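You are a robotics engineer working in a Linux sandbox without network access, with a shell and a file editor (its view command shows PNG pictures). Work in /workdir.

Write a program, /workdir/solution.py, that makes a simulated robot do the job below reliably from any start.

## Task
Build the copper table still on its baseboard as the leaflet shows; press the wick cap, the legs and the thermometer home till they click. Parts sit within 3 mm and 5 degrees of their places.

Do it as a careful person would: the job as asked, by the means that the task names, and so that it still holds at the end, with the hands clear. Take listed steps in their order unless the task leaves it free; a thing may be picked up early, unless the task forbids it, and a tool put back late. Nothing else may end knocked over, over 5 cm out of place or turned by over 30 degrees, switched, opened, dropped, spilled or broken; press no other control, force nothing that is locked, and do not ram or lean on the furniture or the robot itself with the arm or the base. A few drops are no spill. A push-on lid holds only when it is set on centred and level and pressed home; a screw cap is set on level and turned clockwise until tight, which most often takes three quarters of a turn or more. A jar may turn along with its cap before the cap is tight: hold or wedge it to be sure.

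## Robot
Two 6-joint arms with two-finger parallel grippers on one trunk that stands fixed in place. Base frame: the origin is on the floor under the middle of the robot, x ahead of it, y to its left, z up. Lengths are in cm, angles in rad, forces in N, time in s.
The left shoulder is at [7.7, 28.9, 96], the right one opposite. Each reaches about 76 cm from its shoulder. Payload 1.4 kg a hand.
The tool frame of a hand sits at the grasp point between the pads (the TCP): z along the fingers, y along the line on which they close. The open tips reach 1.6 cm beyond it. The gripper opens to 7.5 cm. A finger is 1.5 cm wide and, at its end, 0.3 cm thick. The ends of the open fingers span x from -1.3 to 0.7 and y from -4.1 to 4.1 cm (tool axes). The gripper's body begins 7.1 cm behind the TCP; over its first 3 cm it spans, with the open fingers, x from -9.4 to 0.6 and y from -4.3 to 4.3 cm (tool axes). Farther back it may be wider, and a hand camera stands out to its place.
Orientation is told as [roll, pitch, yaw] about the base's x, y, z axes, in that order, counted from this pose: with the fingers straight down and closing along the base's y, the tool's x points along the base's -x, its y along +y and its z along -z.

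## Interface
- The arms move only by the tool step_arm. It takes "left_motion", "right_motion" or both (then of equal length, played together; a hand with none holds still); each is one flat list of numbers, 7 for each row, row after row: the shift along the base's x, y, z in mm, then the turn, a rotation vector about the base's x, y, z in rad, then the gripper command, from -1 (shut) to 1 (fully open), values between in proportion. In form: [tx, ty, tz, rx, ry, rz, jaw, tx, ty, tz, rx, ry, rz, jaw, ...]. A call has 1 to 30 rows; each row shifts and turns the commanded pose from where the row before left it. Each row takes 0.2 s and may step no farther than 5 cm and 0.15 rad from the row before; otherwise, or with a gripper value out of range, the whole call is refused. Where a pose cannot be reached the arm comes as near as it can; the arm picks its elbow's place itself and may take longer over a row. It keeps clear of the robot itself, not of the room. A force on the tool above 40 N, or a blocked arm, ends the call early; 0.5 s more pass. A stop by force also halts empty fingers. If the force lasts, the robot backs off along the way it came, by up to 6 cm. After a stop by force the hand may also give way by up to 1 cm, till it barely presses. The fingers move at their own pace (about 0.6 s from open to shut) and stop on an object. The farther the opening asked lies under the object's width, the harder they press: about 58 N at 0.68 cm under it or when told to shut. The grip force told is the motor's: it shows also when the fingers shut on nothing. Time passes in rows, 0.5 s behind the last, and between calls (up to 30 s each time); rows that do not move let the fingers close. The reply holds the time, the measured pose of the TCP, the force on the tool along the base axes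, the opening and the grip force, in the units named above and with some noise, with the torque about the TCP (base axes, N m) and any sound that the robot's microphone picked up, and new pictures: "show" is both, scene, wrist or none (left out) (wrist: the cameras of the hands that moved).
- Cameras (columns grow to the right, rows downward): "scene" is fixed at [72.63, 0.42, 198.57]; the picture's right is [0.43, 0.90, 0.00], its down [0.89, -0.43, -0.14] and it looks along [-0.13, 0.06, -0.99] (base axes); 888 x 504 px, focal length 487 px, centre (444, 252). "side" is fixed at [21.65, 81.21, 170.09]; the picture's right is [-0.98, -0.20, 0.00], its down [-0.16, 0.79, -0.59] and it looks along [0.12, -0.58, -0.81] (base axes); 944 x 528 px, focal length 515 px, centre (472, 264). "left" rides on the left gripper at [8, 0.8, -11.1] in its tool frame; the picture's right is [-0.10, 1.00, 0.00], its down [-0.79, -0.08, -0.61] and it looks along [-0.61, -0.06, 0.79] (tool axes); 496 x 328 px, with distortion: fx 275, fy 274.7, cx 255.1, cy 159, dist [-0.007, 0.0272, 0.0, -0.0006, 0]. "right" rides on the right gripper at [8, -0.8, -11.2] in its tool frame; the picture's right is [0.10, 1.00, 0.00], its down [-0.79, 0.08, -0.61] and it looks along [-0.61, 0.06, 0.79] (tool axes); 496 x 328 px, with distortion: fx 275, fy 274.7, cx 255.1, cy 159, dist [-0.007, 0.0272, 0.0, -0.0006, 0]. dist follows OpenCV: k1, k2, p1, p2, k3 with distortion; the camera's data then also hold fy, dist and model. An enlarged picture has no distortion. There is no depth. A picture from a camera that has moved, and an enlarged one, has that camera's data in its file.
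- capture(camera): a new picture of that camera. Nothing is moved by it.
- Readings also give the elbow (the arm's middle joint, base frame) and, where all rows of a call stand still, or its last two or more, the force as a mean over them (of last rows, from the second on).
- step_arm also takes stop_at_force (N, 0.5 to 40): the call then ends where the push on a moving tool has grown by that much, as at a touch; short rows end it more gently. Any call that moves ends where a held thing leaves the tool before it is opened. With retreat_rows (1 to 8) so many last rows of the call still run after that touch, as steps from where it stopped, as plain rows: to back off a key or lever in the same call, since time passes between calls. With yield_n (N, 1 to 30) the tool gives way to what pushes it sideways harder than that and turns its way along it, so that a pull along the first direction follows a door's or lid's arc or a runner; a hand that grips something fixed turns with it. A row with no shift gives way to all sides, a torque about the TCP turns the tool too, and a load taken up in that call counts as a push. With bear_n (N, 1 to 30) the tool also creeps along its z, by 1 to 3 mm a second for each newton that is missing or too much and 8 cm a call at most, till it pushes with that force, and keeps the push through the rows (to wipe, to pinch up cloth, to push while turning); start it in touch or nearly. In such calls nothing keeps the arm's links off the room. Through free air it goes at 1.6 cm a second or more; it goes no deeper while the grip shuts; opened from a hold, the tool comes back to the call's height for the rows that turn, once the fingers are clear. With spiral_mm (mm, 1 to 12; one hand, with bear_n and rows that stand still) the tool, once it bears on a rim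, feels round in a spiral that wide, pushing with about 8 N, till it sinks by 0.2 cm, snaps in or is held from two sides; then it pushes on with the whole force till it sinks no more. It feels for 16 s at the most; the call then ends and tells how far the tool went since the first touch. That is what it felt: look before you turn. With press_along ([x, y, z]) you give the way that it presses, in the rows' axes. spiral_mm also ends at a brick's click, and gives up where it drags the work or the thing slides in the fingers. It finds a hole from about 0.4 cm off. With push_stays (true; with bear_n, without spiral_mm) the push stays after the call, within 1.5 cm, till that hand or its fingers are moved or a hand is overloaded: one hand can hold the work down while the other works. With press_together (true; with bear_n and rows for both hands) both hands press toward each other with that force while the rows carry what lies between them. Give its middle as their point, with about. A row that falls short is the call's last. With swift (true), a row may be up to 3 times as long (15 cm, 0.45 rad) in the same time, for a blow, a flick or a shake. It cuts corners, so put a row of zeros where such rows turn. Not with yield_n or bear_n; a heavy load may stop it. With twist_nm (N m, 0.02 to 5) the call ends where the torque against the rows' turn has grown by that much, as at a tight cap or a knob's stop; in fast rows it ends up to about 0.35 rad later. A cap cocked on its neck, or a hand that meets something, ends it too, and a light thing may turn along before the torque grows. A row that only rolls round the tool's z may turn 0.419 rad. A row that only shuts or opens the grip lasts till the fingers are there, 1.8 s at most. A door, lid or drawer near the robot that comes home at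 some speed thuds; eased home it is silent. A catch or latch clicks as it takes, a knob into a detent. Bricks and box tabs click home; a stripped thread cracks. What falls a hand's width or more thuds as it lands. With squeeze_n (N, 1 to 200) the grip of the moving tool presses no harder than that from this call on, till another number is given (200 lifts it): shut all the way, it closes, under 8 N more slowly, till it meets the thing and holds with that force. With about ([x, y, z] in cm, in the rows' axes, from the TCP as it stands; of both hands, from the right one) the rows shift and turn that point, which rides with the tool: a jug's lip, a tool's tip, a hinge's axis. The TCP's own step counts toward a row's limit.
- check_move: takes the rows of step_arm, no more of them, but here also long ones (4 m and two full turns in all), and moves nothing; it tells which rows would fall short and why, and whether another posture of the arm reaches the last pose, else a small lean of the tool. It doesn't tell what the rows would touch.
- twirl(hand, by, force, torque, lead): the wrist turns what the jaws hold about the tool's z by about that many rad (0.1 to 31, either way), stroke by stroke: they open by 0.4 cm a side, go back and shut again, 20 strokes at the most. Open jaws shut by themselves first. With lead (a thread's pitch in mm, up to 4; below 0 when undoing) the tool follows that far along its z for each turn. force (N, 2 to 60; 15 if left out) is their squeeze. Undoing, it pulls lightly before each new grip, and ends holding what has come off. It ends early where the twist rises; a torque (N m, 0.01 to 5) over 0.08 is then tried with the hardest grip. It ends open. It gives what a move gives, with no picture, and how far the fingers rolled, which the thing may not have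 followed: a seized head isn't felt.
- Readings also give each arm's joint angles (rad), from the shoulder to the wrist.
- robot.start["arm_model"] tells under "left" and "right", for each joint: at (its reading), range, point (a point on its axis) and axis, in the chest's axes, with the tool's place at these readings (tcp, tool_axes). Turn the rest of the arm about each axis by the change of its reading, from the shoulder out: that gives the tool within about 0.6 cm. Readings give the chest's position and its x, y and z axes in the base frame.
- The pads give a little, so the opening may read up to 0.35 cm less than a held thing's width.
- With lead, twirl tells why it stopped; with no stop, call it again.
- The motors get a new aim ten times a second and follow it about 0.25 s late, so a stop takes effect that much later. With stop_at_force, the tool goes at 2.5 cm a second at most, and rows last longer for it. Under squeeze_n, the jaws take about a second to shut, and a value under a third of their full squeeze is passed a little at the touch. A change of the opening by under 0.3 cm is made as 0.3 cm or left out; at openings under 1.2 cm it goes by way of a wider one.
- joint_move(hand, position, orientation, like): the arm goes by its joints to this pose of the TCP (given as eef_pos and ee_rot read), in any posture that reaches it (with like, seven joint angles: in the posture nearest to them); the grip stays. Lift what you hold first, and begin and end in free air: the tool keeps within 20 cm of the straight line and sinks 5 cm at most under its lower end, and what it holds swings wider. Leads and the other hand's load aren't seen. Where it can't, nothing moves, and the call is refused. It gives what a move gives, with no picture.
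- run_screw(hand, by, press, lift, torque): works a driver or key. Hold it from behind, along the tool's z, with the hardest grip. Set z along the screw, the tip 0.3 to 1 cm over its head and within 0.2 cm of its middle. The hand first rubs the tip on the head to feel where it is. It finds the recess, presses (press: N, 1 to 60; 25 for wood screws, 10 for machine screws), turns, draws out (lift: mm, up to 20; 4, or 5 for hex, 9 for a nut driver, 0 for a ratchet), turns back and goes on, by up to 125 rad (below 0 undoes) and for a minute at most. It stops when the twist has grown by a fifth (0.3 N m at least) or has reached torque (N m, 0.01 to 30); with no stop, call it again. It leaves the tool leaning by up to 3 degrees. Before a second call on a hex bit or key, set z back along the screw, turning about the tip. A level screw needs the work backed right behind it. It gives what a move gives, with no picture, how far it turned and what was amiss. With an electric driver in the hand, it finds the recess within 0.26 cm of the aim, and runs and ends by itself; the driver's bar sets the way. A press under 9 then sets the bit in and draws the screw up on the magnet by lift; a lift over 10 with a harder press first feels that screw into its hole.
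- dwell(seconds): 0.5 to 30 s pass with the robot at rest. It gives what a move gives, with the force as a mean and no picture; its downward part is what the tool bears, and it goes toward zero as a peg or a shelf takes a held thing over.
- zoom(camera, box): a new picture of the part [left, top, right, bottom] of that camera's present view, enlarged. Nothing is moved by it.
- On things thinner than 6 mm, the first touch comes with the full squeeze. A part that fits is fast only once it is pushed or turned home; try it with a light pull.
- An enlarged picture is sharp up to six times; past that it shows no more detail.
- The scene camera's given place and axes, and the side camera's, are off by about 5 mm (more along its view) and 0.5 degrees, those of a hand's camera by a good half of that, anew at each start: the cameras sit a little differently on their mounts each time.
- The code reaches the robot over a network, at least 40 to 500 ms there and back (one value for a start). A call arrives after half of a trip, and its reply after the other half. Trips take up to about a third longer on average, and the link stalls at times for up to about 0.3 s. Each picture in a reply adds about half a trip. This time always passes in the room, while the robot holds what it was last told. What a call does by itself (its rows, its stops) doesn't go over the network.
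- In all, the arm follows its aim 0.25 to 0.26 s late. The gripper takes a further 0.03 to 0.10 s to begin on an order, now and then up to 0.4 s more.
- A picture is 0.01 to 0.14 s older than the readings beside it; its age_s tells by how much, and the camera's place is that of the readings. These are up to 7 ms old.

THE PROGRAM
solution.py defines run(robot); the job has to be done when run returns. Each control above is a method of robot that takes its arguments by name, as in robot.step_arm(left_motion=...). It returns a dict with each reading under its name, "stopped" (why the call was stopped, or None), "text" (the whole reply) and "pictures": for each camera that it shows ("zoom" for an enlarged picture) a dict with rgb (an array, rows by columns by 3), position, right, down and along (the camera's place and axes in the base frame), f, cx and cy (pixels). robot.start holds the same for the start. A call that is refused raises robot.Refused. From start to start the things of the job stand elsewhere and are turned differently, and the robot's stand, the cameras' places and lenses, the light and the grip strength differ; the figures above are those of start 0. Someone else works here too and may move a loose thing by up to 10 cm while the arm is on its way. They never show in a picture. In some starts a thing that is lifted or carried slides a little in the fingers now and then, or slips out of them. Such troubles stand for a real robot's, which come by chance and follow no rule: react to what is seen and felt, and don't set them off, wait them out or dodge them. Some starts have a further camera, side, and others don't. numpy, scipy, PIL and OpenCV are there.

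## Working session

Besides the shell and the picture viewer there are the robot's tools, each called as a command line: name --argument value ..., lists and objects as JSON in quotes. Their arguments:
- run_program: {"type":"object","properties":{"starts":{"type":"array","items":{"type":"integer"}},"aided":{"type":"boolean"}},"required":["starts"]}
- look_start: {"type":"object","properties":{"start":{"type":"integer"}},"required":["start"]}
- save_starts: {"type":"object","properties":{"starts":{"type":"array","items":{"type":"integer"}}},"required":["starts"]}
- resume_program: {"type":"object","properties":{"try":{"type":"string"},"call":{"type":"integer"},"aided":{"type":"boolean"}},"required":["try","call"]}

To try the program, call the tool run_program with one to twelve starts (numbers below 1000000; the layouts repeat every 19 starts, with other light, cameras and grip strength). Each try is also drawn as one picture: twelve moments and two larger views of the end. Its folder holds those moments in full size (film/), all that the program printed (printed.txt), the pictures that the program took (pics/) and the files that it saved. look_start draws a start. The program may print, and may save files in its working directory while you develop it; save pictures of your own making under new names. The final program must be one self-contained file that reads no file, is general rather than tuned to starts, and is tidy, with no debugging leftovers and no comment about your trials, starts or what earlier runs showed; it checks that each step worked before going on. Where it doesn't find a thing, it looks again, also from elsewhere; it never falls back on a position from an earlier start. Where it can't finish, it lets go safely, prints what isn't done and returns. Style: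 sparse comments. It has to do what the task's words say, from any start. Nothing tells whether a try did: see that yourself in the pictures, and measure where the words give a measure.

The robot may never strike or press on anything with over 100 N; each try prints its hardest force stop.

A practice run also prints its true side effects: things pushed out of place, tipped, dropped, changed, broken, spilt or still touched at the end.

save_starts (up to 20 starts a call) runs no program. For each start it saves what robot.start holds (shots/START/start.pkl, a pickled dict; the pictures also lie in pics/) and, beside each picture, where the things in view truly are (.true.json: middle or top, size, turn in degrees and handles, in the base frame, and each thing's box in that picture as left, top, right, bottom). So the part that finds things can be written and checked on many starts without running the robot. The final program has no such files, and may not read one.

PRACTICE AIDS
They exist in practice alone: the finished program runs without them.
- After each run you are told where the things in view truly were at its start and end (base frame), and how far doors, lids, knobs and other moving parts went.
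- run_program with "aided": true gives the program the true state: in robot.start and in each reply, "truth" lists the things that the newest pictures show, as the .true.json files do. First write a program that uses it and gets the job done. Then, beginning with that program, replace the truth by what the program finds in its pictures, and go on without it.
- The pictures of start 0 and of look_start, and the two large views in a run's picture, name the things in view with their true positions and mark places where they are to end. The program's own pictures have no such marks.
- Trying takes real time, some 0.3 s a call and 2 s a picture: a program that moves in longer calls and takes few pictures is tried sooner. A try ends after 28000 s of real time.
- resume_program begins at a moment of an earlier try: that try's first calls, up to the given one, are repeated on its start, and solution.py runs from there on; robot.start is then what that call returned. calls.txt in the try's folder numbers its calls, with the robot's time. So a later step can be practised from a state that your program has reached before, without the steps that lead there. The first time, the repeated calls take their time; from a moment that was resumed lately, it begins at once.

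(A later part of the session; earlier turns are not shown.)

run_program --starts '[56,57,58,59,60,61,62,63]'

```text
start 56: the program ran to its end; ended at 875 s after 483 calls; force stops 0; side effects: none; picture: runs/027_start56/film.png
truly, at the start (base frame, cm): still baseboard middle [48.0, 0.0, 78.4], turned -90.0 degrees; spirit burner middle [62.0, 13.9, 75.8], turned 125.0 degrees; stand ring middle [54.2, 30.9, 75.9], turned -63.0 degrees; copper boiler middle [36.1, 27.9, 78.4], turned 125.0 degrees; herb sieve middle [49.3, 45.1, 76.8], turned 138.0 degrees; onion head middle [36.7, -30.6, 78.9], turned -74.0 degrees; receiving glass middle [32.0, -7.4, 76.3], turned 148.0 degrees; copper cooler middle [30.7, 3.8, 77.9], turned 143.0 degrees; copper coil middle [66.7, -6.7, 76.6], turned -174.0 degrees; wick cap middle [27.5, 12.6, 75.3], turned -78.0 degrees; stand leg middle [56.0, -23.8, 79.6], turned -73.0 degrees; stand leg middle [57.0, -27.2, 79.6], turned -73.0 degrees; stand leg middle [58.0, -30.5, 79.6], turned -73.0 degrees; dial thermometer middle [63.0, 3.4, 75.8], turned 45.0 degrees; drilled parts block middle [58.6, -32.7, 75.1], turned -73.0 degrees
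truly, at the end (base frame, cm): still baseboard middle [48.0, 0.0, 78.4], turned -90.0 degrees; spirit burner middle [48.0, 8.6, 77.6], turned 116.0 degrees; stand ring middle [54.2, 30.9, 75.9], turned -63.0 degrees; copper boiler middle [36.1, 27.9, 78.4], turned 125.0 degrees; herb sieve middle [49.3, 45.1, 76.8], turned 138.0 degrees; onion head middle [36.7, -30.6, 78.9], turned -74.0 degrees; receiving glass middle [32.0, -7.4, 76.3], turned 148.0 degrees; copper cooler middle [30.7, 3.8, 77.9], turned 143.0 degrees; copper coil middle [66.7, -6.7, 76.6], turned -174.0 degrees; wick cap middle [48.0, 8.6, 79.9], turned 102.0 degrees; stand leg middle [52.2, 1.3, 76.3], turned -139.0 degrees; stand leg middle [53.8, 8.5, 80.8], turned -141.0 degrees; stand leg middle [45.1, 13.5, 80.8], turned -85.0 degrees; dial thermometer middle [31.5, 46.6, 75.8], turned 122.0 degrees
Trying again, as the right arm was stopped: TEST DROP.
Trying again, as there is no clear way for the right arm.
Trying again, as the leg is not where it was.
Trying again, as there is no clear way for the right arm.
Trying again, as neither hand can bring the leg to its place.
Trying again, as neither hand can bring the leg to its place.
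Trying again, as neither hand can bring the leg to its place.
Trying again, as neither hand can bring the leg to its place.
Trying again, as neither hand can bring the leg to its place.
Trying again, as neither hand can bring the leg to its place.
Trying again, as neither hand can bring the leg to its place.
Trying again, as neither hand can bring the leg to its place.
Not in place: leg, ring, boiler, sieve, glass, cooler, coil, head, thermometer.

start 57: the program ran to its end; ended at 1134 s after 504 calls; force stops 0; side effects: none; picture: runs/027_start57/film.png
truly, at the start (base frame, cm): still baseboard middle [48.0, 10.0, 78.4], turned -90.0 degrees; spirit burner middle [61.3, 15.0, 75.8], turned 80.0 degrees; stand ring middle [44.4, 39.3, 75.9], turned -88.0 degrees; copper boiler middle [28.9, 20.4, 78.4], turned -106.0 degrees; herb sieve middle [41.3, 58.6, 76.8], turned 163.0 degrees; onion head middle [43.6, -18.8, 78.9], turned -97.0 degrees; receiving glass middle [62.5, -20.2, 76.3], turned 81.0 degrees; copper cooler middle [31.6, -15.3, 77.9], turned -27.0 degrees; copper coil middle [80.7, -34.8, 76.6], turned 130.0 degrees; wick cap middle [33.0, -2.2, 75.3], turned -42.0 degrees; stand leg middle [54.7, -15.9, 79.6], turned -95.0 degrees; stand leg middle [54.4, -19.3, 79.6], turned -95.0 degrees; stand leg middle [54.1, -22.8, 79.6], turned -95.0 degrees; dial thermometer middle [62.5, 2.4, 75.8], turned -168.0 degrees; ring rest middle [44.4, 39.3, 74.9], turned -108.0 degrees; drilled parts block middle [53.9, -25.1, 75.1], turned -95.0 degrees
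truly, at the end (base frame, cm): still baseboard middle [48.0, 10.0, 78.4], turned -90.0 degrees; spirit burner middle [48.1, 18.5, 77.6], turned 61.0 degrees; stand ring middle [44.4, 39.3, 75.9], turned -88.0 degrees; copper boiler middle [28.9, 20.4, 78.4], turned -106.0 degrees; herb sieve middle [41.3, 58.6, 76.8], turned 163.0 degrees; onion head middle [43.6, -18.8, 78.9], turned -97.0 degrees; receiving glass middle [62.5, -20.2, 76.3], turned 81.0 degrees; copper cooler middle [31.6, -15.3, 77.9], turned -27.0 degrees; copper coil middle [80.7, -34.8, 76.6], turned 130.0 degrees; wick cap middle [48.1, 18.5, 79.9], turned 28.0 degrees; stand leg middle [53.8, 18.5, 80.8], turned -119.0 degrees; stand leg middle [45.1, 23.5, 80.8], turned -40.0 degrees; stand leg middle [67.4, -5.0, 74.5], turned -165.0 degrees; dial thermometer middle [39.2, -39.0, 75.8], turned 61.0 degrees
Trying again, as the thermometer is not where it was.
Trying again, as the left arm was stopped: TEST DROP.
Trying again, as the cap is not where it was.
Trying again, as the right arm was stopped: TEST DROP.
Trying again, as neither hand can bring the leg to its place.
Trying again, as neither hand can bring the leg to its place.
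Trying again, as neither hand can bring the leg to its place.
Trying again, as neither hand can bring the leg to its place.
Trying again, as neither hand can bring the leg to its place.
Trying again, as neither hand can bring the leg to its place.
Trying again, as neither hand can bring the leg to its place.
Not in place: leg, ring, boiler, sieve, glass, cooler, coil, head, thermometer.

start 58: the program ran to its end; ended at 1892 s after 967 calls; force stops 0; side effects: still cooler on the floor; picture: runs/027_start58/film.png
truly, at the start (base frame, cm): still baseboard middle [55.6, 9.1, 78.4], turned -93.0 degrees; spirit burner middle [39.3, -4.9, 75.8], turned 151.0 degrees; stand ring middle [64.3, 38.4, 75.9], turned -66.0 degrees; copper boiler middle [44.1, 40.9, 78.4], turned -1.0 degrees; herb sieve middle [42.9, 56.0, 76.8], turned -7.0 degrees; onion head middle [51.8, -20.2, 78.9], turned -92.0 degrees; receiving glass middle [42.1, -29.9, 76.3], turned 64.0 degrees; copper cooler middle [39.9, -18.2, 77.9], turned -40.0 degrees; copper coil middle [41.1, -35.0, 76.6], turned -69.0 degrees; wick cap middle [45.1, 31.2, 75.3], turned -51.0 degrees; stand leg middle [64.5, -12.5, 79.6], turned -90.0 degrees; stand leg middle [64.5, -16.0, 79.6], turned -90.0 degrees; stand leg middle [64.5, -19.5, 79.6], turned -90.0 degrees; dial thermometer middle [75.4, -22.3, 75.8], turned 21.0 degrees; ring rest middle [64.3, 38.4, 74.9], turned -86.0 degrees
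truly, at the end (base frame, cm): still baseboard middle [55.3, 9.1, 78.4], turned -95.0 degrees; spirit burner middle [56.1, 17.5, 77.6], turned -172.0 degrees; stand ring middle [56.0, 17.6, 85.0], turned -94.0 degrees; copper boiler middle [55.9, 17.6, 87.1], turned -35.0 degrees; herb sieve middle [56.0, 17.6, 90.9], turned -60.0 degrees; onion head middle [51.8, -20.2, 78.9], turned -92.0 degrees; receiving glass middle [54.2, -2.7, 78.1], turned 50.0 degrees; copper cooler middle [47.9, -8.2, 2.2], turned -15.0 degrees; copper coil middle [41.1, -35.0, 76.6], turned -69.0 degrees; wick cap middle [56.1, 17.5, 79.9], turned 43.0 degrees; stand leg middle [61.8, 17.1, 80.8], turned -74.0 degrees; stand leg middle [53.5, 22.8, 80.8], turned -1.0 degrees; stand leg middle [52.7, 12.8, 80.8], turned -92.0 degrees; dial thermometer middle [75.4, -22.3, 75.8], turned 21.0 degrees
Trying again, as the left arm was stopped: TEST DROP.
Trying again, as the cap cannot be set in as it is held.
Trying again, as the left arm was stopped: TEST DROP.
Trying again, as the right arm was stopped: TEST DROP.
Trying again, as the cooler is not where it was.
Trying again, as the fingers have not closed on the cooler.
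Trying again, as the fingers have not closed on the cooler.
Trying again, as the fingers have not closed on the cooler.
Trying again, as the right hand does not get to the cooler.
Trying again, as the fingers have not closed on the cooler.
Trying again, as the fingers have not closed on the cooler.
Not in place: cooler, coil, head, thermometer.

start 59: the program ran to its end; ended at 2152 s after 993 calls; force stops 0; side effects: none; picture: runs/027_start59/film.png
truly, at the start (base frame, cm): still baseboard middle [46.1, -4.2, 78.4], turned -99.0 degrees; spirit burner middle [31.1, 10.1, 75.8], turned -118.0 degrees; stand ring middle [51.4, 24.3, 75.9], turned -94.0 degrees; copper boiler middle [35.7, 29.8, 78.4], turned 61.0 degrees; herb sieve middle [33.3, 42.3, 76.8], turned -61.0 degrees; onion head middle [37.0, -31.6, 78.9], turned -93.0 degrees; receiving glass middle [23.5, 1.3, 76.3], turned 110.0 degrees; copper cooler middle [25.4, -34.6, 77.9], turned 128.0 degrees; copper coil middle [59.4, -44.2, 76.6], turned 139.0 degrees; wick cap middle [31.9, -3.6, 75.3], turned 37.0 degrees; stand leg middle [49.4, -25.9, 79.6], turned -90.0 degrees; stand leg middle [49.4, -29.4, 79.6], turned -90.0 degrees; stand leg middle [49.4, -32.9, 79.6], turned -90.0 degrees; dial thermometer middle [39.7, -54.5, 75.8], turned -89.0 degrees; drilled parts block middle [49.4, -35.2, 75.1], turned -90.0 degrees; ring rest middle [51.4, 24.3, 74.9], turned -114.0 degrees
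truly, at the end (base frame, cm): still baseboard middle [46.1, -4.2, 78.4], turned -99.0 degrees; spirit burner middle [47.3, 4.3, 77.6], turned -96.0 degrees; stand ring middle [51.4, 24.3, 75.9], turned -94.0 degrees; copper boiler middle [35.7, 29.8, 78.4], turned 61.0 degrees; herb sieve middle [33.3, 42.3, 76.8], turned -61.0 degrees; onion head middle [36.9, -38.8, 78.9], turned -94.0 degrees; receiving glass middle [23.5, 1.3, 76.3], turned 110.0 degrees; copper cooler middle [29.6, -4.0, 77.9], turned -131.0 degrees; copper coil middle [59.4, -44.2, 76.6], turned 139.0 degrees; wick cap middle [47.3, 4.3, 79.9], turned -41.0 degrees; stand leg middle [53.1, 3.4, 80.8], turned -47.0 degrees; stand leg middle [45.4, 1.0, 76.3], turned 65.0 degrees; stand leg middle [45.3, 9.6, 80.8], turned 46.0 degrees; dial thermometer middle [39.7, -54.5, 75.8], turned -89.0 degrees
Trying again, as the right arm was stopped: TEST DROP.
Trying again, as there is no clear way for the right arm.
Trying again, as the leg is not where it was.
Trying again, as the leg does not go in.
Trying again, as the leg does not go in.
Trying again, as the leg is not where it was.
Trying again, as the leg is not where it was.
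Trying again, as there is no clear way for the right arm.
Trying again, as the leg is not where it was.
Trying again, as the leg is not where it was.
Not in place: leg, ring, boiler, sieve, glass, cooler, coil, head, thermometer.

start 60: the program ran to its end; ended at 2241 s after 872 calls; force stops 0; side effects: none; picture: runs/027_start60/film.png
truly, at the start (base frame, cm): still baseboard middle [53.0, 5.0, 78.4], turned -90.0 degrees; spirit burner middle [38.0, 13.6, 75.8], turned -131.0 degrees; stand ring middle [52.1, 38.6, 75.9], turned -73.0 degrees; copper boiler middle [36.1, 46.4, 78.4], turned -6.0 degrees; herb sieve middle [33.0, 25.6, 76.8], turned -3.0 degrees; onion head middle [45.9, -27.2, 78.9], turned -86.0 degrees; receiving glass middle [36.7, -1.6, 76.3], turned -38.0 degrees; copper cooler middle [34.2, -20.6, 77.9], turned 25.0 degrees; copper coil middle [72.3, -36.8, 76.6], turned 3.0 degrees; wick cap middle [66.8, 8.2, 75.3], turned 5.0 degrees; stand leg middle [56.4, -21.8, 79.6], turned -88.0 degrees; stand leg middle [56.5, -25.3, 79.6], turned -88.0 degrees; stand leg middle [56.6, -28.8, 79.6], turned -88.0 degrees; dial thermometer middle [65.4, -2.0, 75.8], turned 131.0 degrees; drilled parts block middle [56.7, -31.0, 75.1], turned -88.0 degrees; ring rest middle [52.1, 38.6, 74.9], turned -93.0 degrees
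truly, at the end (base frame, cm): still baseboard middle [53.0, 5.0, 78.4], turned -90.0 degrees; spirit burner middle [53.0, 13.5, 77.6], turned -130.0 degrees; stand ring middle [52.9, 13.5, 85.0], turned -90.0 degrees; copper boiler middle [52.8, 13.5, 87.1], turned -56.0 degrees; herb sieve middle [52.8, 13.5, 90.9], turned 37.0 degrees; onion head middle [45.9, -27.2, 78.9], turned -86.0 degrees; receiving glass middle [53.9, -16.3, 75.9], turned 34.0 degrees; copper cooler middle [34.2, -20.6, 77.9], turned 25.0 degrees; copper coil middle [72.3, -36.8, 76.6], turned 3.0 degrees; stand leg middle [50.1, 8.5, 80.8], turned -49.0 degrees; stand leg middle [50.1, 18.5, 80.8], turned -38.0 degrees; dial thermometer middle [65.4, -2.0, 75.8], turned 131.0 degrees
Trying again, as a pose is out of the left arm's reach.
Trying again, as the left arm was stopped: TEST DROP.
Trying again, as the left arm was stopped: TEST DROP.
Trying again, as the right arm was stopped: TEST DROP.
Trying again, as the glass is not where it was.
Trying again, as the glass is not where it was.
Trying again, as the glass is not to be found.
Trying again, as neither hand can bring the glass to its place.
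Trying again, as neither hand can bring the glass to its place.
Trying again, as neither hand can bring the glass to its place.
Trying again, as neither hand can bring the glass to its place.
Not in place: glass, cooler, coil, head, thermometer.

start 61: the program ran to its end; ended at 365 s after 213 calls; force stops 0; side effects: none; picture: runs/027_start61/film.png
truly, at the start (base frame, cm): still baseboard middle [49.0, -1.0, 78.4], turned -92.0 degrees; spirit burner middle [29.4, 15.2, 75.8], turned 63.0 degrees; stand ring middle [49.1, 31.1, 75.9], turned -52.0 degrees; copper boiler middle [30.4, 30.9, 78.4], turned -139.0 degrees; herb sieve middle [34.0, 49.6, 76.8], turned -167.0 degrees; onion head middle [40.0, -32.3, 78.9], turned -93.0 degrees; receiving glass middle [35.6, -0.3, 76.3], turned -68.0 degrees; copper cooler middle [33.6, -13.7, 77.9], turned 160.0 degrees; copper coil middle [68.4, -39.7, 76.6], turned -134.0 degrees; wick cap middle [61.6, -10.4, 75.3], turned 167.0 degrees; stand leg middle [52.3, -22.7, 79.6], turned -83.0 degrees; stand leg middle [52.7, -26.2, 79.6], turned -83.0 degrees; stand leg middle [53.1, -29.6, 79.6], turned -83.0 degrees; dial thermometer middle [57.1, -22.2, 76.2], turned 30.0 degrees; drilled parts block middle [53.4, -31.9, 75.1], turned -83.0 degrees; ring rest middle [49.1, 31.1, 74.9], turned -72.0 degrees
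truly, at the end (base frame, cm): still baseboard middle [49.0, -1.0, 78.4], turned -92.0 degrees; spirit burner middle [49.4, 7.5, 77.6], turned 90.0 degrees; stand ring middle [49.1, 31.1, 75.9], turned -52.0 degrees; copper boiler middle [30.4, 30.9, 78.4], turned -139.0 degrees; herb sieve middle [34.0, 49.6, 76.8], turned -167.0 degrees; onion head middle [40.0, -32.3, 78.9], turned -93.0 degrees; receiving glass middle [35.6, -0.3, 76.3], turned -68.0 degrees; copper cooler middle [33.6, -13.7, 77.9], turned 160.0 degrees; copper coil middle [68.4, -39.7, 76.6], turned -134.0 degrees; wick cap middle [49.4, 7.5, 79.9], turned 174.0 degrees; stand leg middle [59.2, 1.2, 74.5], turned 153.0 degrees; stand leg middle [52.5, -26.1, 79.6], turned -83.0 degrees; stand leg middle [53.0, -29.6, 79.6], turned -82.0 degrees; dial thermometer middle [56.9, -22.0, 76.1], turned 85.0 degrees
Trying again, as the right arm was stopped: TEST DROP.
Trying again, as neither hand can bring the leg to its place.
Trying again, as neither hand can bring the leg to its place.
Trying again, as neither hand can bring the leg to its place.
Trying again, as neither hand can bring the leg to its place.
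Trying again, as neither hand can bring the leg to its place.
Trying again, as neither hand can bring the leg to its place.
Trying again, as neither hand can bring the leg to its place.
Not in place: leg, leg, leg, ring, boiler, sieve, glass, cooler, coil, head, thermometer.

start 62: the program ran to its end; ended at 766 s after 389 calls; force stops 0; side effects: none; picture: runs/027_start62/film.png
truly, at the start (base frame, cm): still baseboard middle [38.7, 1.8, 78.4], turned -86.0 degrees; spirit burner middle [23.0, -11.4, 75.8], turned -84.0 degrees; stand ring middle [51.6, 27.4, 75.9], turned -87.0 degrees; copper boiler middle [29.1, 40.9, 78.4], turned 97.0 degrees; herb sieve middle [47.2, 44.1, 76.8], turned 43.0 degrees; onion head middle [37.3, -25.3, 78.9], turned -88.0 degrees; receiving glass middle [53.5, 3.4, 76.3], turned 26.0 degrees; copper cooler middle [38.3, -44.2, 77.9], turned -173.0 degrees; copper coil middle [34.9, -41.8, 76.6], turned 111.0 degrees; wick cap middle [22.2, 15.1, 75.3], turned -132.0 degrees; stand leg middle [48.4, -20.7, 79.6], turned -86.0 degrees; stand leg middle [48.6, -24.2, 79.6], turned -86.0 degrees; stand leg middle [48.9, -27.7, 79.6], turned -86.0 degrees; dial thermometer middle [25.0, -24.3, 75.8], turned 153.0 degrees; ring rest middle [51.6, 27.4, 74.9], turned -107.0 degrees; drilled parts block middle [49.1, -29.9, 75.1], turned -86.0 degrees
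truly, at the end (base frame, cm): still baseboard middle [38.7, 1.8, 78.4], turned -86.0 degrees; spirit burner middle [38.1, 10.3, 77.6], turned -47.0 degrees; stand ring middle [51.6, 27.4, 75.9], turned -87.0 degrees; copper boiler middle [29.1, 40.9, 78.4], turned 97.0 degrees; herb sieve middle [47.2, 44.1, 76.8], turned 43.0 degrees; onion head middle [37.3, -25.3, 78.9], turned -88.0 degrees; receiving glass middle [53.5, 3.4, 76.3], turned 26.0 degrees; copper cooler middle [38.3, -44.2, 77.9], turned -173.0 degrees; copper coil middle [34.9, -41.8, 76.6], turned 111.0 degrees; wick cap middle [38.1, 10.3, 79.9], turned 152.0 degrees; stand leg middle [43.8, 10.8, 80.8], turned -57.0 degrees; stand leg middle [53.4, -17.2, 74.5], turned -162.0 degrees; stand leg middle [35.5, 5.1, 80.8], turned 0.0 degrees; dial thermometer middle [25.0, -24.3, 75.8], turned 153.0 degrees
Trying again, as the right arm was stopped: TEST DROP.
Trying again, as the right arm was stopped: TEST DROP.
Trying again, as neither hand can bring the leg to its place.
Trying again, as neither hand can bring the leg to its place.
Trying again, as neither hand can bring the leg to its place.
Trying again, as neither hand can bring the leg to its place.
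Trying again, as neither hand can bring the leg to its place.
Trying again, as neither hand can bring the leg to its place.
Trying again, as neither hand can bring the leg to its place.
Trying again, as neither hand can bring the leg to its place.
Not in place: leg, ring, boiler, sieve, glass, cooler, coil, head, thermometer.

start 63: the program ran to its end; ended at 984 s after 445 calls; force stops 0; side effects: none; picture: runs/027_start63/film.png
truly, at the start (base frame, cm): still baseboard middle [52.9, 12.3, 78.4], turned -89.0 degrees; spirit burner middle [38.0, 10.3, 75.8], turned -156.0 degrees; stand ring middle [54.8, 38.2, 75.9], turned -97.0 degrees; copper boiler middle [38.0, 32.0, 78.4], turned 81.0 degrees; herb sieve middle [50.0, 56.0, 76.8], turned -174.0 degrees; onion head middle [48.8, -18.1, 78.9], turned -81.0 degrees; receiving glass middle [35.0, -5.2, 76.3], turned 87.0 degrees; copper cooler middle [35.8, -18.7, 77.9], turned -71.0 degrees; copper coil middle [62.2, -5.4, 76.6], turned -14.0 degrees; wick cap middle [37.6, 2.7, 75.3], turned 148.0 degrees; stand leg middle [69.9, -16.4, 79.6], turned -117.0 degrees; stand leg middle [68.3, -19.5, 79.6], turned -117.0 degrees; stand leg middle [66.7, -22.6, 79.6], turned -117.0 degrees; dial thermometer middle [48.0, -32.4, 75.8], turned -43.0 degrees; ring rest middle [54.8, 38.2, 74.9], turned -117.0 degrees
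truly, at the end (base frame, cm): still baseboard middle [52.9, 12.3, 78.4], turned -89.0 degrees; spirit burner middle [52.7, 20.8, 77.6], turned -134.0 degrees; stand ring middle [54.8, 38.2, 75.9], turned -97.0 degrees; copper boiler middle [38.0, 32.0, 78.4], turned 81.0 degrees; herb sieve middle [50.0, 56.0, 76.8], turned -174.0 degrees; onion head middle [48.8, -18.1, 78.9], turned -81.0 degrees; receiving glass middle [35.0, -5.2, 76.3], turned 87.0 degrees; copper cooler middle [35.8, -18.7, 77.9], turned -71.0 degrees; copper coil middle [65.7, -7.5, 76.6], turned 155.0 degrees; wick cap middle [52.7, 20.8, 79.9], turned 179.0 degrees; stand leg middle [58.6, 20.9, 80.8], turned -90.0 degrees; stand leg middle [72.4, -10.0, 74.5], turned 120.0 degrees; stand leg middle [49.9, 15.7, 80.8], turned -90.0 degrees; dial thermometer middle [48.0, -32.4, 75.8], turned -43.0 degrees
Trying again, as the left arm was stopped: TEST DROP.
Trying again, as the right arm was stopped: TEST DROP.
Trying again, as there is no clear way for the right arm.
Trying again, as there is no clear way for the right arm.
Trying again, as the fingers have not closed on the leg.
Trying again, as neither hand can bring the leg to its place.
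Trying again, as neither hand can bring the leg to its place.
Trying again, as neither hand can bring the leg to its place.
Trying again, as neither hand can bring the leg to its place.
Trying again, as neither hand can bring the leg to its place.
Trying again, as neither hand can bring the leg to its place.
Trying again, as neither hand can bring the leg to its place.
Not in place: leg, ring, boiler, sieve, glass, cooler, coil, head, thermometer.
```

```bash
cd /workdir; cp -r src src_027; for s in 56 57 61 62; do echo "=== $s"; awk '/TEST DROP after/{n++} {a[NR]=$0; if($0~/TEST DROP after/) l=NR} END{for(i=l;i<=NR;i++)print a[i]}' runs/027_start$s/log.txt | grep -v "trim\|glance\|step |" | cut -c1-170 | head -48; done
```

```text
=== 56
[217 406s] TEST DROP after row 7
[217 406s]   !! carry the right arm was stopped: TEST DROP
[217 406s]   !! seat the right arm was stopped: TEST DROP
[217 406s] MISHAP the right arm was stopped: TEST DROP
[218 407s]   recovered [(3.96, None), (0.0, None)]
[223 413s]     seek#108 register baseboard score 0.79 n 922 strain 0.2 [-0.1 -0.3 -0.3 -0.1 -0.1  0.1]
[236 432s]     seek#109 examine leg score 0.57 n 63 strain 0.4 [-0.3  2.  -3.5  3.9 -1.   0.4]
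[236 432s]     seek#110 examine leg score 0.79 n 23 strain 0.3 [-1.4 -6.  -8.5  2.  -0.4  0.2]
[236 432s]     seek#111 examine leg score 0.58 n 60 strain 0.3 [-0.3  1.1 -3.4  2.9 -0.8 -0. ]
[236 432s]   examined leg True [ 56.07 -28.34  78.96  -0.01  -0.03   1.  ]
[236 432s]   find leg scene Changes sure 0 [ 56.07 -28.34  78.96   1.  ]
[238 432s] STEP leg 1 real 971 cpu 191 mem 304
[238 432s]   choose leg 0.80 right lean 40 z 6.5
[240 438s]     seek#112 spot leg score 0.63 n 62 strain 7.4 [-5.9 -9.2 -1.8 -0.4 -0.1 -0.1]
[243 441s]     seek#113 spot leg score 0.59 n 106 strain 2.8 [ 1.5 -0.8 -0.8 -0.6  0.  -0. ]
[247 447s]     seek#114 gauge leg score 0.62 n 73 strain 0.7 [ 1.2 -0.5 -0.6  0.7  0.   0. ]
[247 447s]     seek#115 gauge leg score 0.61 n 73 strain 5.2 [ 1.1 -0.4 -5.4  0.7  0.1  0. ]
[247 447s]     seek#116 gauge leg score 0.53 n 69 strain 4.0 [ 2.  -0.6  4.2  0.3 -1.9 -0. ]
[247 447s]     seek#117 gauge leg score 0.60 n 86 strain 5.5 [-0.2 -0.7  4.3  0.7  5.5  0.2]
[247 447s]     seek#118 gauge leg score 0.42 n 76 strain 0.7 [ 1.4  0.   1.1 -0.3 -1.8 -0.1]
[247 447s]     seek#119 gauge leg score 0.35 n 72 strain 1.6 [ 2.3 -0.6 -0.5  0.7 -1.9 -0.1]
[247 447s]   took leg w 0.87 local [-0.  -0.6 -0.   0.   0.6  0.4]
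[247 447s]   !! carry there is no clear way for the right arm
[247 447s]   !! seat there is no clear way for the right arm
[247 447s] MISHAP there is no clear way for the right arm
[248 451s]   recovered [(3.96, None), (0.87, 'leg')]
[253 456s]     seek#120 register baseboard score 0.79 n 922 strain 0.0 [-0. -0. -0. -0. -0.  0.]
[267 479s]     seek#121 examine leg score 0.73 n 48 strain 0.0 [ 0.1  0.3 -1.2  0.8 -0.2  0. ]
[267 479s]     seek#122 examine leg score 0.29 n 78 strain 0.5 [ 1.   3.1 -1.   0.7 -0.2  0. ]
[267 479s]   examined leg True [ 56.59 -32.34  78.95  -0.    -0.01   1.  ]
[267 479s]   find leg scene Changes sure 0 [ 56.59 -32.34  78.95   1.  ]
[269 479s] STEP leg 2 real 1045 cpu 201 mem 304
[271 493s]     seek#123 gauge leg score 0.62 n 85 strain 0.7 [ 2.   1.4 -0.5 -1.1  1.3  0.6]
[271 493s]     seek#124 gauge leg score 0.62 n 85 strain 0.7 [ 2.   1.4 -0.5 -1.1  1.3  0.6]
[271 493s]     seek#125 gauge leg score 0.64 n 80 strain 6.4 [ 6.3  1.7  7.5  1.7 -2.2 -0.8]
[271 493s]     seek#126 gauge leg score 0.64 n 90 strain 0.2 [ 0.3  0.   0.8  1.9 -1.2 -1. ]
[271 493s]     seek#127 gauge leg score 0.72 n 87 strain 5.6 [ 5.8  1.5  7.3 -1.1  1.7  0.6]
[271 493s]     seek#128 gauge leg score 0.58 n 88 strain 1.3 [-0.4 -0.7  1.9  4.9 -4.2 -2.4]
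[273 496s]     seek#129 gauge leg score 0.71 n 83 strain 1.7 [-0.1 -1.6  1.4 -6.8  4.5  3.7]
[273 496s]     seek#130 gauge leg score 0.71 n 83 strain 1.1 [-1.9 -0.7 -3.1 -2.1  0.9  1.1]
[273 496s]     seek#131 gauge leg score 0.71 n 82 strain 2.5 [ 2.3 -1.   5.4 -2.7  1.3  1.6]
[273 496s]     seek#132 gauge leg score 0.70 n 87 strain 5.5 [ 3.7 -0.5  7.7 -5.3  4.   2.9]
[273 496s]     seek#133 gauge leg score 0.49 n 91 strain 1.8 [-1.4 -3.2  3.3 -1.1  1.4  0.9]
[273 496s]     seek#134 gauge leg score 0.59 n 91 strain 1.4 [-1.4 -2.6  2.  -4.   3.2  2.3]
[275 499s]     seek#135 gauge leg score 0.66 n 69 strain 0.4 [-0.9  0.2  0.3  0.3 -0.4  0.1]
[275 499s]     seek#136 gauge leg score 0.71 n 78 strain 2.0 [-0.6  1.3 -4.9  1.3 -1.3 -0.4]
[275 499s]     seek#137 gauge leg score 0.66 n 67 strain 2.5 [ 1.1  0.4  4.7  2.6 -5.4 -0.8]
[275 499s]     seek#138 gauge leg score 0.66 n 67 strain 2.6 [-1.7  0.8 -4.5  3.1 -6.3 -1.1]
=== 57
[423 958s] TEST DROP after row 5
[423 958s]   !! carry the right arm was stopped: TEST DROP
[423 958s]   !! seat the right arm was stopped: TEST DROP
[423 958s] MISHAP the right arm was stopped: TEST DROP
[424 959s]   recovered [(2.28, None), (0.0, None)]
[432 965s]     seek#234 register baseboard score 0.66 n 1158 strain 0.0 [ 0.3 -0.  -0.4 -0.  -0.   0. ]
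[445 1024s]     seek#235 examine leg score 0.12 n 23 strain 6.8 [ 14.1  -5.7 -55.3  -0.5   2.8  -0.7]
[445 1024s]     seek#236 examine leg score 0.07 n 88 strain 0.5 [-3.   1.6 12.2  0.7  0.9  0.6]
[445 1024s]     seek#237 examine leg score 0.06 n 80 strain 0.8 [-3.1 -3.9 14.  -5.9 -2.3 -0.8]
[445 1024s]     seek#238 examine leg score 0.05 n 66 strain 0.1 [-0.5  2.3 -2.9  2.8  1.1  0.8]
[445 1024s]     seek#239 examine leg score 0.10 n 76 strain 0.2 [-3.2  1.3  6.6  1.1  1.3  0.3]
[445 1024s]   examined leg False [ 52.66 -19.3   78.75   0.25  -0.1   -0.96]
[448 1039s]     seek#240 examine leg score 0.30 n 36 strain 1.2 [ 4.8 -0.1 -1.7 -1.4 -0.1 -3.7]
[448 1039s]     seek#241 examine leg score 0.22 n 44 strain 0.3 [-0.7  0.4  7.4 -1.4 -0.2 -0.3]
[448 1039s]   examined leg False [ 57.17 -19.23  74.49  -0.     1.     0.01]
[451 1052s]     seek#242 examine leg score 0.07 n 99 strain 0.9 [-4.4  0.6 18.1 -0.6 -1.1 -0.2]
[451 1052s]     seek#243 examine leg score 0.09 n 89 strain 0.4 [-4.9  0.7  7.3  0.3  3.1 -0.1]
[451 1052s]   examined leg False [ 52.4  -13.25  78.95   0.     0.     1.  ]
[451 1052s]   find leg scene Changes UNSURE 0 [ 52.4  -13.25  78.95   1.  ]
[454 1076s]     seek#244 examine leg score 0.53 n 88 strain 0.3 [ 1.5  1.2 -4.8 -0.1 -0.1 -0.7]
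[454 1076s]     seek#245 examine leg score 0.56 n 82 strain 1.3 [  7.3  -0.7 -11.7  -1.1  -1.2  -1.4]
[454 1076s]     seek#246 examine leg score 0.43 n 99 strain 0.7 [ 5.1 -0.6 -8.3 -2.9  0.4 -0.5]
[454 1076s]   examined leg True [67.66 -5.33 74.56 -0.23  0.97 -0.02]
[454 1076s]   find leg scene Survey sure 0 [67.66 -5.33 74.56 -0.02]
[456 1076s] STEP leg 1 real 2015 cpu 510 mem 318
[456 1076s]   choose leg inf
[456 1076s]   detour leg inf None
[456 1076s] MISHAP neither hand can bring the leg to its place
[456 1076s]   recovered [(2.28, None), (7.49, None)]
[464 1076s] STEP leg 2 real 2030 cpu 514 mem 318
[464 1076s]   choose leg inf
[464 1076s]   detour leg inf None
[464 1076s] MISHAP neither hand can bring the leg to its place
[464 1076s]   recovered [(2.28, None), (7.49, None)]
[472 1076s] STEP leg 3 real 2046 cpu 517 mem 318
[472 1076s]   choose leg inf
[472 1076s]   detour leg inf None
[472 1076s] MISHAP neither hand can bring the leg to its place
[472 1076s]   recovered [(2.28, None), (7.49, None)]
[480 1076s] STEP leg 4 real 2060 cpu 521 mem 318
[480 1076s]   choose leg inf
[480 1076s]   detour leg inf None
[480 1076s] MISHAP neither hand can bring the leg to its place
[480 1076s]   recovered [(2.28, None), (7.49, None)]
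[488 1076s] STEP leg 5 real 2073 cpu 524 mem 318
[488 1076s]   choose leg inf
[488 1076s]   detour leg inf None
[488 1076s] MISHAP neither hand can bring the leg to its place
=== 61
[155 289s] TEST DROP after row 6
[155 289s]   !! carry the right arm was stopped: TEST DROP
[155 289s]   !! seat the right arm was stopped: TEST DROP
[155 289s] MISHAP the right arm was stopped: TEST DROP
[156 290s]   recovered [(6.43, None), (0.0, None)]
[162 296s]     seek#75 register baseboard score 0.67 n 973 strain 0.1 [ 0.  -0.1  0.7 -0.1  0.  -0. ]
[175 330s]     seek#76 examine leg score 0.68 n 42 strain 0.1 [-1.   0.3  0.9  1.7  0.1  0.7]
[175 330s]     seek#77 examine leg score 0.64 n 47 strain 0.3 [-2.1  0.9  2.9  2.7 -0.5  1.2]
[175 330s]     seek#78 examine leg score 0.64 n 32 strain 0.1 [ 3.1 -1.7 -6.1 -0.3 -0.6  0. ]
[175 330s]   examined leg True [ 49.61 -26.56  74.56   0.12  -0.99  -0.02]
[175 330s]   find leg scene Changes sure 0 [ 49.61 -26.56  74.56  -0.02]
[177 330s] STEP leg 1 real 869 cpu 194 mem 288
[177 330s]   choose leg inf
[177 330s]   detour leg inf None
[177 330s] MISHAP neither hand can bring the leg to its place
[177 330s]   recovered [(6.43, None), (7.51, None)]
[183 330s] STEP leg 2 real 883 cpu 199 mem 288
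[183 330s]   choose leg inf
[183 330s]   detour leg inf None
[183 330s] MISHAP neither hand can bring the leg to its place
[183 330s]   recovered [(6.43, None), (7.51, None)]
[189 330s] STEP leg 3 real 898 cpu 204 mem 288
[189 330s]   choose leg inf
[189 330s]   detour leg inf None
[189 330s] MISHAP neither hand can bring the leg to its place
[189 330s]   recovered [(6.43, None), (7.51, None)]
[195 330s] STEP leg 4 real 917 cpu 210 mem 288
[195 330s]   choose leg inf
[195 330s]   detour leg inf None
[195 330s] MISHAP neither hand can bring the leg to its place
[195 330s]   recovered [(6.43, None), (7.51, None)]
[201 330s] STEP leg 5 real 936 cpu 215 mem 288
[201 330s]   choose leg inf
[201 330s]   detour leg inf None
[201 330s] MISHAP neither hand can bring the leg to its place
[201 330s]   recovered [(6.43, None), (7.51, None)]
[207 330s] STEP leg 6 real 954 cpu 220 mem 288
[207 330s]   choose leg inf
[207 330s]   detour leg inf None
[207 330s] MISHAP neither hand can bring the leg to its place
[207 330s]   recovered [(6.43, None), (7.51, None)]
[213 330s] STEP leg 7 real 974 cpu 226 mem 288
[213 330s]   choose leg inf
[213 330s]   detour leg inf None
[213 330s] MISHAP neither hand can bring the leg to its place
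[213 330s]   recovered [(6.43, None), (7.51, None)]
[213 330s] END real 979
=== 62
[249 517s] TEST DROP after row 4
[249 517s]   !! carry the right arm was stopped: TEST DROP
[249 517s]   !! seat the right arm was stopped: TEST DROP
[249 517s] MISHAP the right arm was stopped: TEST DROP
[250 518s]   recovered [(3.95, None), (0.0, None)]
[256 524s]     seek#133 register baseboard score 0.62 n 1078 strain 0.0 [-0.2  0.1  0.6  0.   0.  -0. ]
[269 546s]     seek#134 examine leg score 0.69 n 51 strain 0.3 [-3.4  4.7  7.5 -0.3 -0.2  0. ]
[269 546s]     seek#135 examine leg score 0.41 n 79 strain 3.8 [-12.4  15.7  26.8  -0.3  -0.1   0.1]
[269 546s]   examined leg True [ 48.34 -27.25  79.7   -0.     0.01   1.  ]
[269 546s]   find leg scene Changes sure 0 [ 48.34 -27.25  79.7    1.  ]
[271 546s] STEP leg 1 real 1314 cpu 322 mem 345
[271 546s]   choose leg 0.39 right lean 8 z 5.0
[273 553s]     seek#136 spot leg score 0.68 n 88 strain 0.3 [ 0.9 -1.1 -0.4 -0.1  0.1 -0. ]
[276 557s]     seek#137 spot leg score 0.72 n 81 strain 0.2 [ 0.5  0.1  0.4  0.   0.1 -0. ]
[279 561s]     seek#138 gauge leg score 0.46 n 67 strain 0.6 [ 0.8  0.2 -0.5  0.3 -0.3 -0. ]
[279 561s]     seek#139 gauge leg score 0.38 n 63 strain 2.1 [ 1.5 -0.7  2.9  1.1  1.6 -0. ]
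[279 561s]     seek#140 gauge leg score 0.43 n 70 strain 1.7 [ 1.7 -0.2  1.5 -0.9 -1.4 -0.1]
[279 561s]     seek#141 gauge leg score 0.41 n 69 strain 8.2 [ 2.6 -0.8  5.1  3.8  4.4 -0.1]
[279 561s]     seek#142 gauge leg score 0.32 n 51 strain 3.2 [ 1.6 -0.1  2.2  3.3  1.7 -0.1]
[279 561s]     seek#143 gauge leg score 0.26 n 41 strain 0.7 [ 1.3 -0.2 -0.1  0.4 -0.2 -0.1]
[279 561s]   took leg w 0.88 local [ 0.3  0.7  0.1 -0.5  0.4  0.3]
[282 571s]     seek#144 gauge leg score 0.47 n 66 strain 0.1 [ 0.6  0.9  0.4  0.2 -0.3 -0. ]
[282 571s]     seek#145 gauge leg score 0.31 n 61 strain 1.2 [ 2.   1.9  3.1 -1.7  1.2  0. ]
[282 571s]     seek#146 gauge leg score 0.44 n 73 strain 2.0 [ 2.5  3.2  2.6  2.9 -2.7  0. ]
[282 571s]     seek#147 gauge leg score 0.40 n 68 strain 0.6 [ 0.3  1.3  0.4 -0.3  0.9  0. ]
[282 571s]     seek#148 gauge leg score 0.33 n 77 strain 1.0 [ 0.4  0.6 -2.9  3.2 -3.8  0. ]
[282 571s]     seek#149 gauge leg score 0.33 n 80 strain 1.1 [ 1.9  2.4  1.6 -1.8  0.6  0.1]
[282 571s]   carried leg w 0.88 lean 8
[283 580s]   post left
[284 580s]     seek#150 register baseboard score 0.67 n 459 strain 0.5 [ 0.5  1.   0.4 -0.1 -0.1 -0.1]
[285 580s]     seek#151 register baseboard score 0.60 n 506 strain 0.5 [ 0.7  0.4 -0.3  0.1  0.   0.1]
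[285 580s]     seek#152 measure leg score 0.55 n 31 strain 0.6 [-0.9 -1.   1.5 -0.   0.   0. ]
[285 580s]     seek#153 gauge leg score 0.47 n 92 strain 0.0 [-0.3 -0.3  0.3  0.  -0.1  0. ]
[285 580s]     seek#154 gauge leg score 0.37 n 89 strain 3.0 [ 0.4  0.5 -3.6  2.2 -2.8  0. ]
[285 580s]     seek#155 gauge leg score 0.31 n 110 strain 3.2 [ 1.9  2.   3.4  1.9 -2.4  0. ]
[285 580s]     seek#156 gauge leg score 0.30 n 112 strain 2.6 [ 2.3  2.3  0.6  2.3 -2.7  0. ]
[285 580s]     seek#157 gauge leg score 0.34 n 108 strain 3.1 [ 1.2  1.2 -4.   1.8 -2.3  0. ]
[285 580s]     seek#158 gauge leg score 0.33 n 107 strain 3.3 [-2.9 -2.6  0.3 -2.2  2.9  0.1]
[285 580s]    measure [ 0.5 -3.5 32.5  0.6 -0.2  0. ]
[288 588s]     seek#159 register baseboard score 0.67 n 539 strain 0.7 [-1.  -0.7  0.7  0.   0.   0.1]
[289 588s]     seek#160 register baseboard score 0.61 n 532 strain 0.0 [ 0.1  0.1 -0.  -0.  -0.   0. ]
[289 588s]     seek#161 measure leg score 0.54 n 40 strain 0.3 [-0.6 -0.7  1.  -0.   0.   0. ]
[289 588s]     seek#162 gauge leg score 0.42 n 118 strain 0.6 [-0.   0.4 -0.6 -0.3  0.6 -0. ]
[289 588s]    measure [ 1.6  2.4 20.2 -0.2  0.7 -0.1]
[291 593s]     seek#163 register baseboard score 0.67 n 538 strain 0.5 [-0.7 -0.8  0.9  0.  -0.   0. ]
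[292 593s]     seek#164 register baseboard score 0.60 n 543 strain 0.0 [-0. -0. -0.  0.  0.  0.]
[292 593s]     seek#165 measure leg score 0.52 n 40 strain 0.4 [-0.7 -0.7  1.  -0.   0.  -0. ]
[292 593s]     seek#166 gauge leg score 0.45 n 117 strain 0.1 [ 0.1  0.  -0.3 -0.2  0.2 -0. ]
```

```bash
cd /workdir; for s in 56 57 58 59 60 61 62 63; do echo "=== $s"; grep "TEST DROP after\|MISHAP\|examined\|SEATED\|find .*Changes\|STEP" runs/027_start$s/log.txt | grep -v "MISHAP.*TEST" | sed 's/real.*//; s/  */ /g; s/\[ /[/g; s/ [0-9]*s\]/]/; s/SEATED.*/OK/; s/MISHAP/!/' | grep -v "STEP [a-z]* 0\|neither\|STEP leg [3-9]\|find" | tr '\n' ';' | sed 's/\[[0-9]*\] OK/OK/g' | cut -c1-1900; echo; done
```

```text
=== 56
[49] STEP burner 1 ;OK;OK;[217] TEST DROP after row 7;[236] examined leg True [56.07 -28.34 78.96 -0.01 -0.03 1. ];[238] STEP leg 1 ;[247] ! there is no clear way for the right arm;[267] examined leg True [56.59 -32.34 78.95 -0. -0.01 1. ];[269] STEP leg 2 ;[291] ! the leg is not where it was;[310] examined leg False [38.74 17.11 78.21 -0.33 -0.38 -0.87];[313] examined leg True [33.15 13.93 74.6 0.98 0.21 0.02];OK;[382] ! there is no clear way for the right arm;[398] examined leg False [55.35 -39.67 74.47 -0.28 0.96 -0. ];[401] examined leg True [53.74 -33.85 74.55 -0.27 0.96 0.01];[403] STEP leg 1 ;OK;[453] STEP leg 1 ;[458] STEP leg 2 ;

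=== 57
[52] STEP burner 1 ;[54] ! the thermometer is not where it was;[75] examined thermometer True [63.04 1.93 75.82 0.98 0.2 -0.01];[77] STEP burner 2 ;OK;[180] TEST DROP after row 3;[202] examined cap True [36.19 -5.75 75.31 0. -0. 1. ];[204] STEP cap 1 ;[206] ! the cap is not where it was;[227] examined cap True [34.6 2.85 75.31 0.01 0. 1. ];[229] STEP cap 2 ;OK;OK;OK;[423] TEST DROP after row 5;[445] examined leg False [52.66 -19.3 78.75 0.25 -0.1 -0.96];[448] examined leg False [57.17 -19.23 74.49 -0. 1. 0.01];[451] examined leg False [52.4 -13.25 78.95 0. 0. 1. ];[454] examined leg True [67.66 -5.33 74.56 -0.23 0.97 -0.02];[456] STEP leg 1 ;[464] STEP leg 2 ;

=== 58
[48] STEP burner 1 ;[59] TEST DROP after row 7;[79] examined burner True [33.84 12.89 75.82 0. 0.01 1. ];[81] STEP burner 2 ;OK;[140] ! the cap cannot be set in as it is held;[148] STEP cap 1 ;OK;OK;OK;OK;[457] TEST DROP after row 4;[477] examined ring True [64.22 34.63 75.21 0.15 -0.05 0.99];[479] STEP ring 1 ;OK;OK;OK;OK;[727] TEST DROP after row 4;[747] examined cooler False [35.81 -14.65 78.74 -1. -0.01 -0.04];[750] examined cooler False [35.8 -14.79 78.75 -1. -0.01 -0.04];[753] examined cooler False [35.86 -45.15 75.22 -1. -0.01 -0.02];[767] examined cooler True [53.28 3.6 77.95 0. 0.01 1. ];[769] STEP cooler 1 ;[771] ! the cooler is not where it was;[790] examined cooler True [52.88 5.47 78.78 0.01 -0.01 1. ];[792] STEP cooler 2 ;[801] ! the fingers have not closed on the cooler;[821] examined cooler True [52.78 5.41 78.77 0.01 -0.01 1. ];[823] STEP cooler 3 ;[836] ! the fingers have not closed on the cooler;[857] examined cooler True [52.71 3.24 78.7 0. -0.01 1. ];[859] STEP cooler 4 ;[872] ! the fingers have not closed on the cooler;[892] examined cooler True [52.84 3.35 78.6 -0. -0.02 1. ];[894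] STEP cooler 5 ;[905] ! the right hand does not get to the cooler;[925] examined thermometer True [53.7 -3.28 76.66 -0.02 0.27 0.96];[927] STEP cooler 6 ;[935] ! the fingers have not closed on the cooler;[956] examined cooler True [53.74 2.55 78.63 0. -0.01 1. ];[958] STEP cooler 7 ;[965] ! the fingers have not closed on the cooler;

=== 59
[49] STEP burner 1 ;OK;[107] examined head True [36.01 -38.44 79.06 -0.01 -0.01 1. ];OK;OK;[226] TEST DROP after row 4;[247] examined leg True [48.37 -32.89 79.92 -0.01 0.01 1. ];[249] STEP leg 1 ;[258] ! there is no clear way for the right arm;[279] examined leg False [47.76 -28.88 78.22 0.31 -0.31 -0.9 ];[279] examined leg False [52.09 -37.69 74.5 0.01 1. -0.01];[284] examined leg False [13.29 -41.44 78.94 -0.01 -0. 1. ];[287] examined leg True [54.37 -12.56 74.51 -0.54 -0.84 -0. ];[289] STEP leg 2 ;[308] ! the leg is not where it was;[328] examined leg True [30.44 -4.26 74.51 -0.69 -0.72 0. ];OK;[554] ! the leg does not go in;[566] STEP leg 1 ;[679] ! the leg does not go in;[691] STEP leg 2 ;OK;[791] examined leg True [44.28 1.24 80.09 0.04 -0.05 1. ];[795] ! the leg is not where it was;[815] examined leg False [44.2 1.28 80.09 0.04 -0.05 1. ];[818] examined leg False [15.93 37.25 78.74 0.13 0.16 -0.98];[821] examined leg False [17.04 29.1 74.5 -0.25 -0.97 0. ];[824] examined leg False [17.04 29.1 74.5 -0.25 -0.97 0. ];[827] examined leg True [16.46 -43.08 74.61 -0.03 -1. -0.03];[831] ! the leg is not where it was;[851] examined leg False [37.27 -38.98 78.23 0.24 -0.43 -0.87];[854] examined leg True [23.11 -36.31 78.96 -0.02 -0.02 1. ];[865] ! there is no clear way for the right arm;[888] examined cooler False [11.98 -35.14 82.65 0.99 -0.04 0.15];[893] examined cooler False [36.27 -34.12 77.92 -0. -0. 1. ];[898] examined cooler False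 [36.3 -34.13 77.92 -0. -0.01 1. ];[912] examined cooler False [49.79 7.06 77.93 0. 0. 1. ];[915] examined cooler False [49.79 7.06 77.93 0. 0. 1. ];[918] examined cooler False [20.72 25.05 78.58 -0.66 0.75 0.01];[923] examined cooler False [33.89 27.94 77.89 -0. -0. 1. ];[928] examined cooler False [26.79 48.55 77.79 -0.93 0.37 0. ];[933] examined cooler False [15.06 23.08 78.72 0.43 -0.9 0.02];[938] examined cooler False [77.14 29.37 

=== 60
[72] examined cooler True [34.73 -19.7 77.93 -0. 0.01 1. ];[74] STEP burner 1 ;OK;[131] ! a pose is out of the left arm's reach;[140] STEP cap 1 ;[155] TEST DROP after row 5;[176] examined cap True [72.84 12.77 75.74 -0.68 -0. 0.74];[178] STEP cap 2 ;OK;OK;OK;OK;[434] TEST DROP after row 5;[454] examined ring True [54.23 30.23 75.15 0. -0.15 0.99];[456] STEP ring 1 ;OK;OK;OK;[625] TEST DROP after row 7;[644] examined glass False [54.49 -15.6 76.82 0.27 -0.34 -0.9 ];[647] examined glass False [54.46 -15.59 76.81 0.26 -0.32 -0.91];[661] examined glass False [55.09 -16.06 75.83 -0.55 0.83 -0.05];[664] examined glass False [51.47 15.66 76.32 0. 0. 1. ];[667] examined glass True [54.33 -15.2 75.91 -0.57 0.82 -0.01];[669] STEP glass 1 ;[672] ! the glass is not where it was;[691] examined glass False [52.3 20.54 76.3 -0. 0. 1. ];[694] examined glass False [31.86 -20.65 76.3 0. 0. 1. ];[697] examined glass False [54.2 -14.91 75.91 0.58 -0.82 0.02];[700] examined glass False [54.21 -14.93 75.91 0.57 -0.82 0.03];[714] examined glass False [54.2 -14.96 75.94 0.56 -0.82 0.06];[717] examined glass False [51.48 15.67 76.31 0. 0. 1. ];[720] examined glass True [54.34 -15.18 75.92 -0.57 0.82 -0.01];[722] STEP glass 2 ;[724] ! the glass is not where it was;[743] examined glass False [54.48 -15.61 76.87 -0.29 0.34 0.89];[746] examined glass False [32.23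 -22.46 76.86 -0.07 0.5 0.87];[749] examined glass False [32.26 -22.5 76.86 -0.07 0.48 0.87];[763] examined glass False [54.2 -14.96 75.94 0.56 -0.82 0.05];[766] examined glass False [51.49 15.66 76.31 0. 0. 1. ];[769] examined glass False [21.84 26.15 75.87 0.96 -0.28 0. ];[772] examined glass False [54.23 -14.94 75.88 0.56 -0.83 0.05];[775] examined glass False [21.83 26.15 75.85 0.96 -0.28 0. ];[786] examined glass False [15. 21.99 75.9 0.67 0.74 0. ];[789] examined glass False [17.63 44.49 75.9 -0.88 -0.48 0. ];[799] examined glass F

=== 61
[48] STEP burner 1 ;OK;OK;[155] TEST DROP after row 6;[175] examined leg True [49.61 -26.56 74.56 0.12 -0.99 -0.02];[177] STEP leg 1 ;[183] STEP leg 2 ;

=== 62
[62] STEP burner 1 ;[73] TEST DROP after row 7;[93] examined burner True [24.44 -0.49 75.81 0. 0. 1. ];[95] STEP burner 2 ;OK;OK;OK;[249] TEST DROP after row 4;[269] examined leg True [48.34 -27.25 79.7 -0. 0.01 1. ];[271] STEP leg 1 ;OK;[342] examined leg False [47.48 -23.08 78.22 0.24 -0.4 -0.89];[345] examined leg True [51.73 -23.36 75.24 -0.1 1. 0.01];[353] STEP leg 1 ;[359] STEP leg 2 ;

=== 63
[58] STEP burner 1 ;OK;[127] TEST DROP after row 6;[146] examined cap True [48.08 13.82 76.41 0. 0.02 1. ];[148] STEP cap 1 ;OK;OK;[268] TEST DROP after row 6;[287] examined coil True [65.63 -7.94 76.61 -0.43 -0.9 -0.08];[290] examined leg True [65.87 -23.29 78.95 -0.01 0. 1. ];[292] STEP leg 1 ;[301] ! there is no clear way for the right arm;[322] examined leg False [63.86 -22.88 78.23 0.46 -0.2 -0.86];[325] examined leg False [66.35 -16.76 78.48 -0.49 0.12 0.86];[325] examined leg False [64.53 -32.64 74.47 0.47 0.88 -0.04];[330] examined leg True [27.08 -40.77 74.62 -0. -1. 0.03];OK;[385] ! the fingers have not closed on the leg;[404] examined leg False [34.13 -19.86 78.75 0.17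 -0.16 -0.97];[407] examined leg False [26.84 -12.04 78.76 0.18 -0.18 -0.97];[410] examined leg False [25.6 -34.82 78.95 0. 0. 1. ];[413] examined leg True [72.2 -10.92 74.58 0.87 0.5 0.02];[415] STEP leg 1 ;[420] STEP leg 2 ;
```

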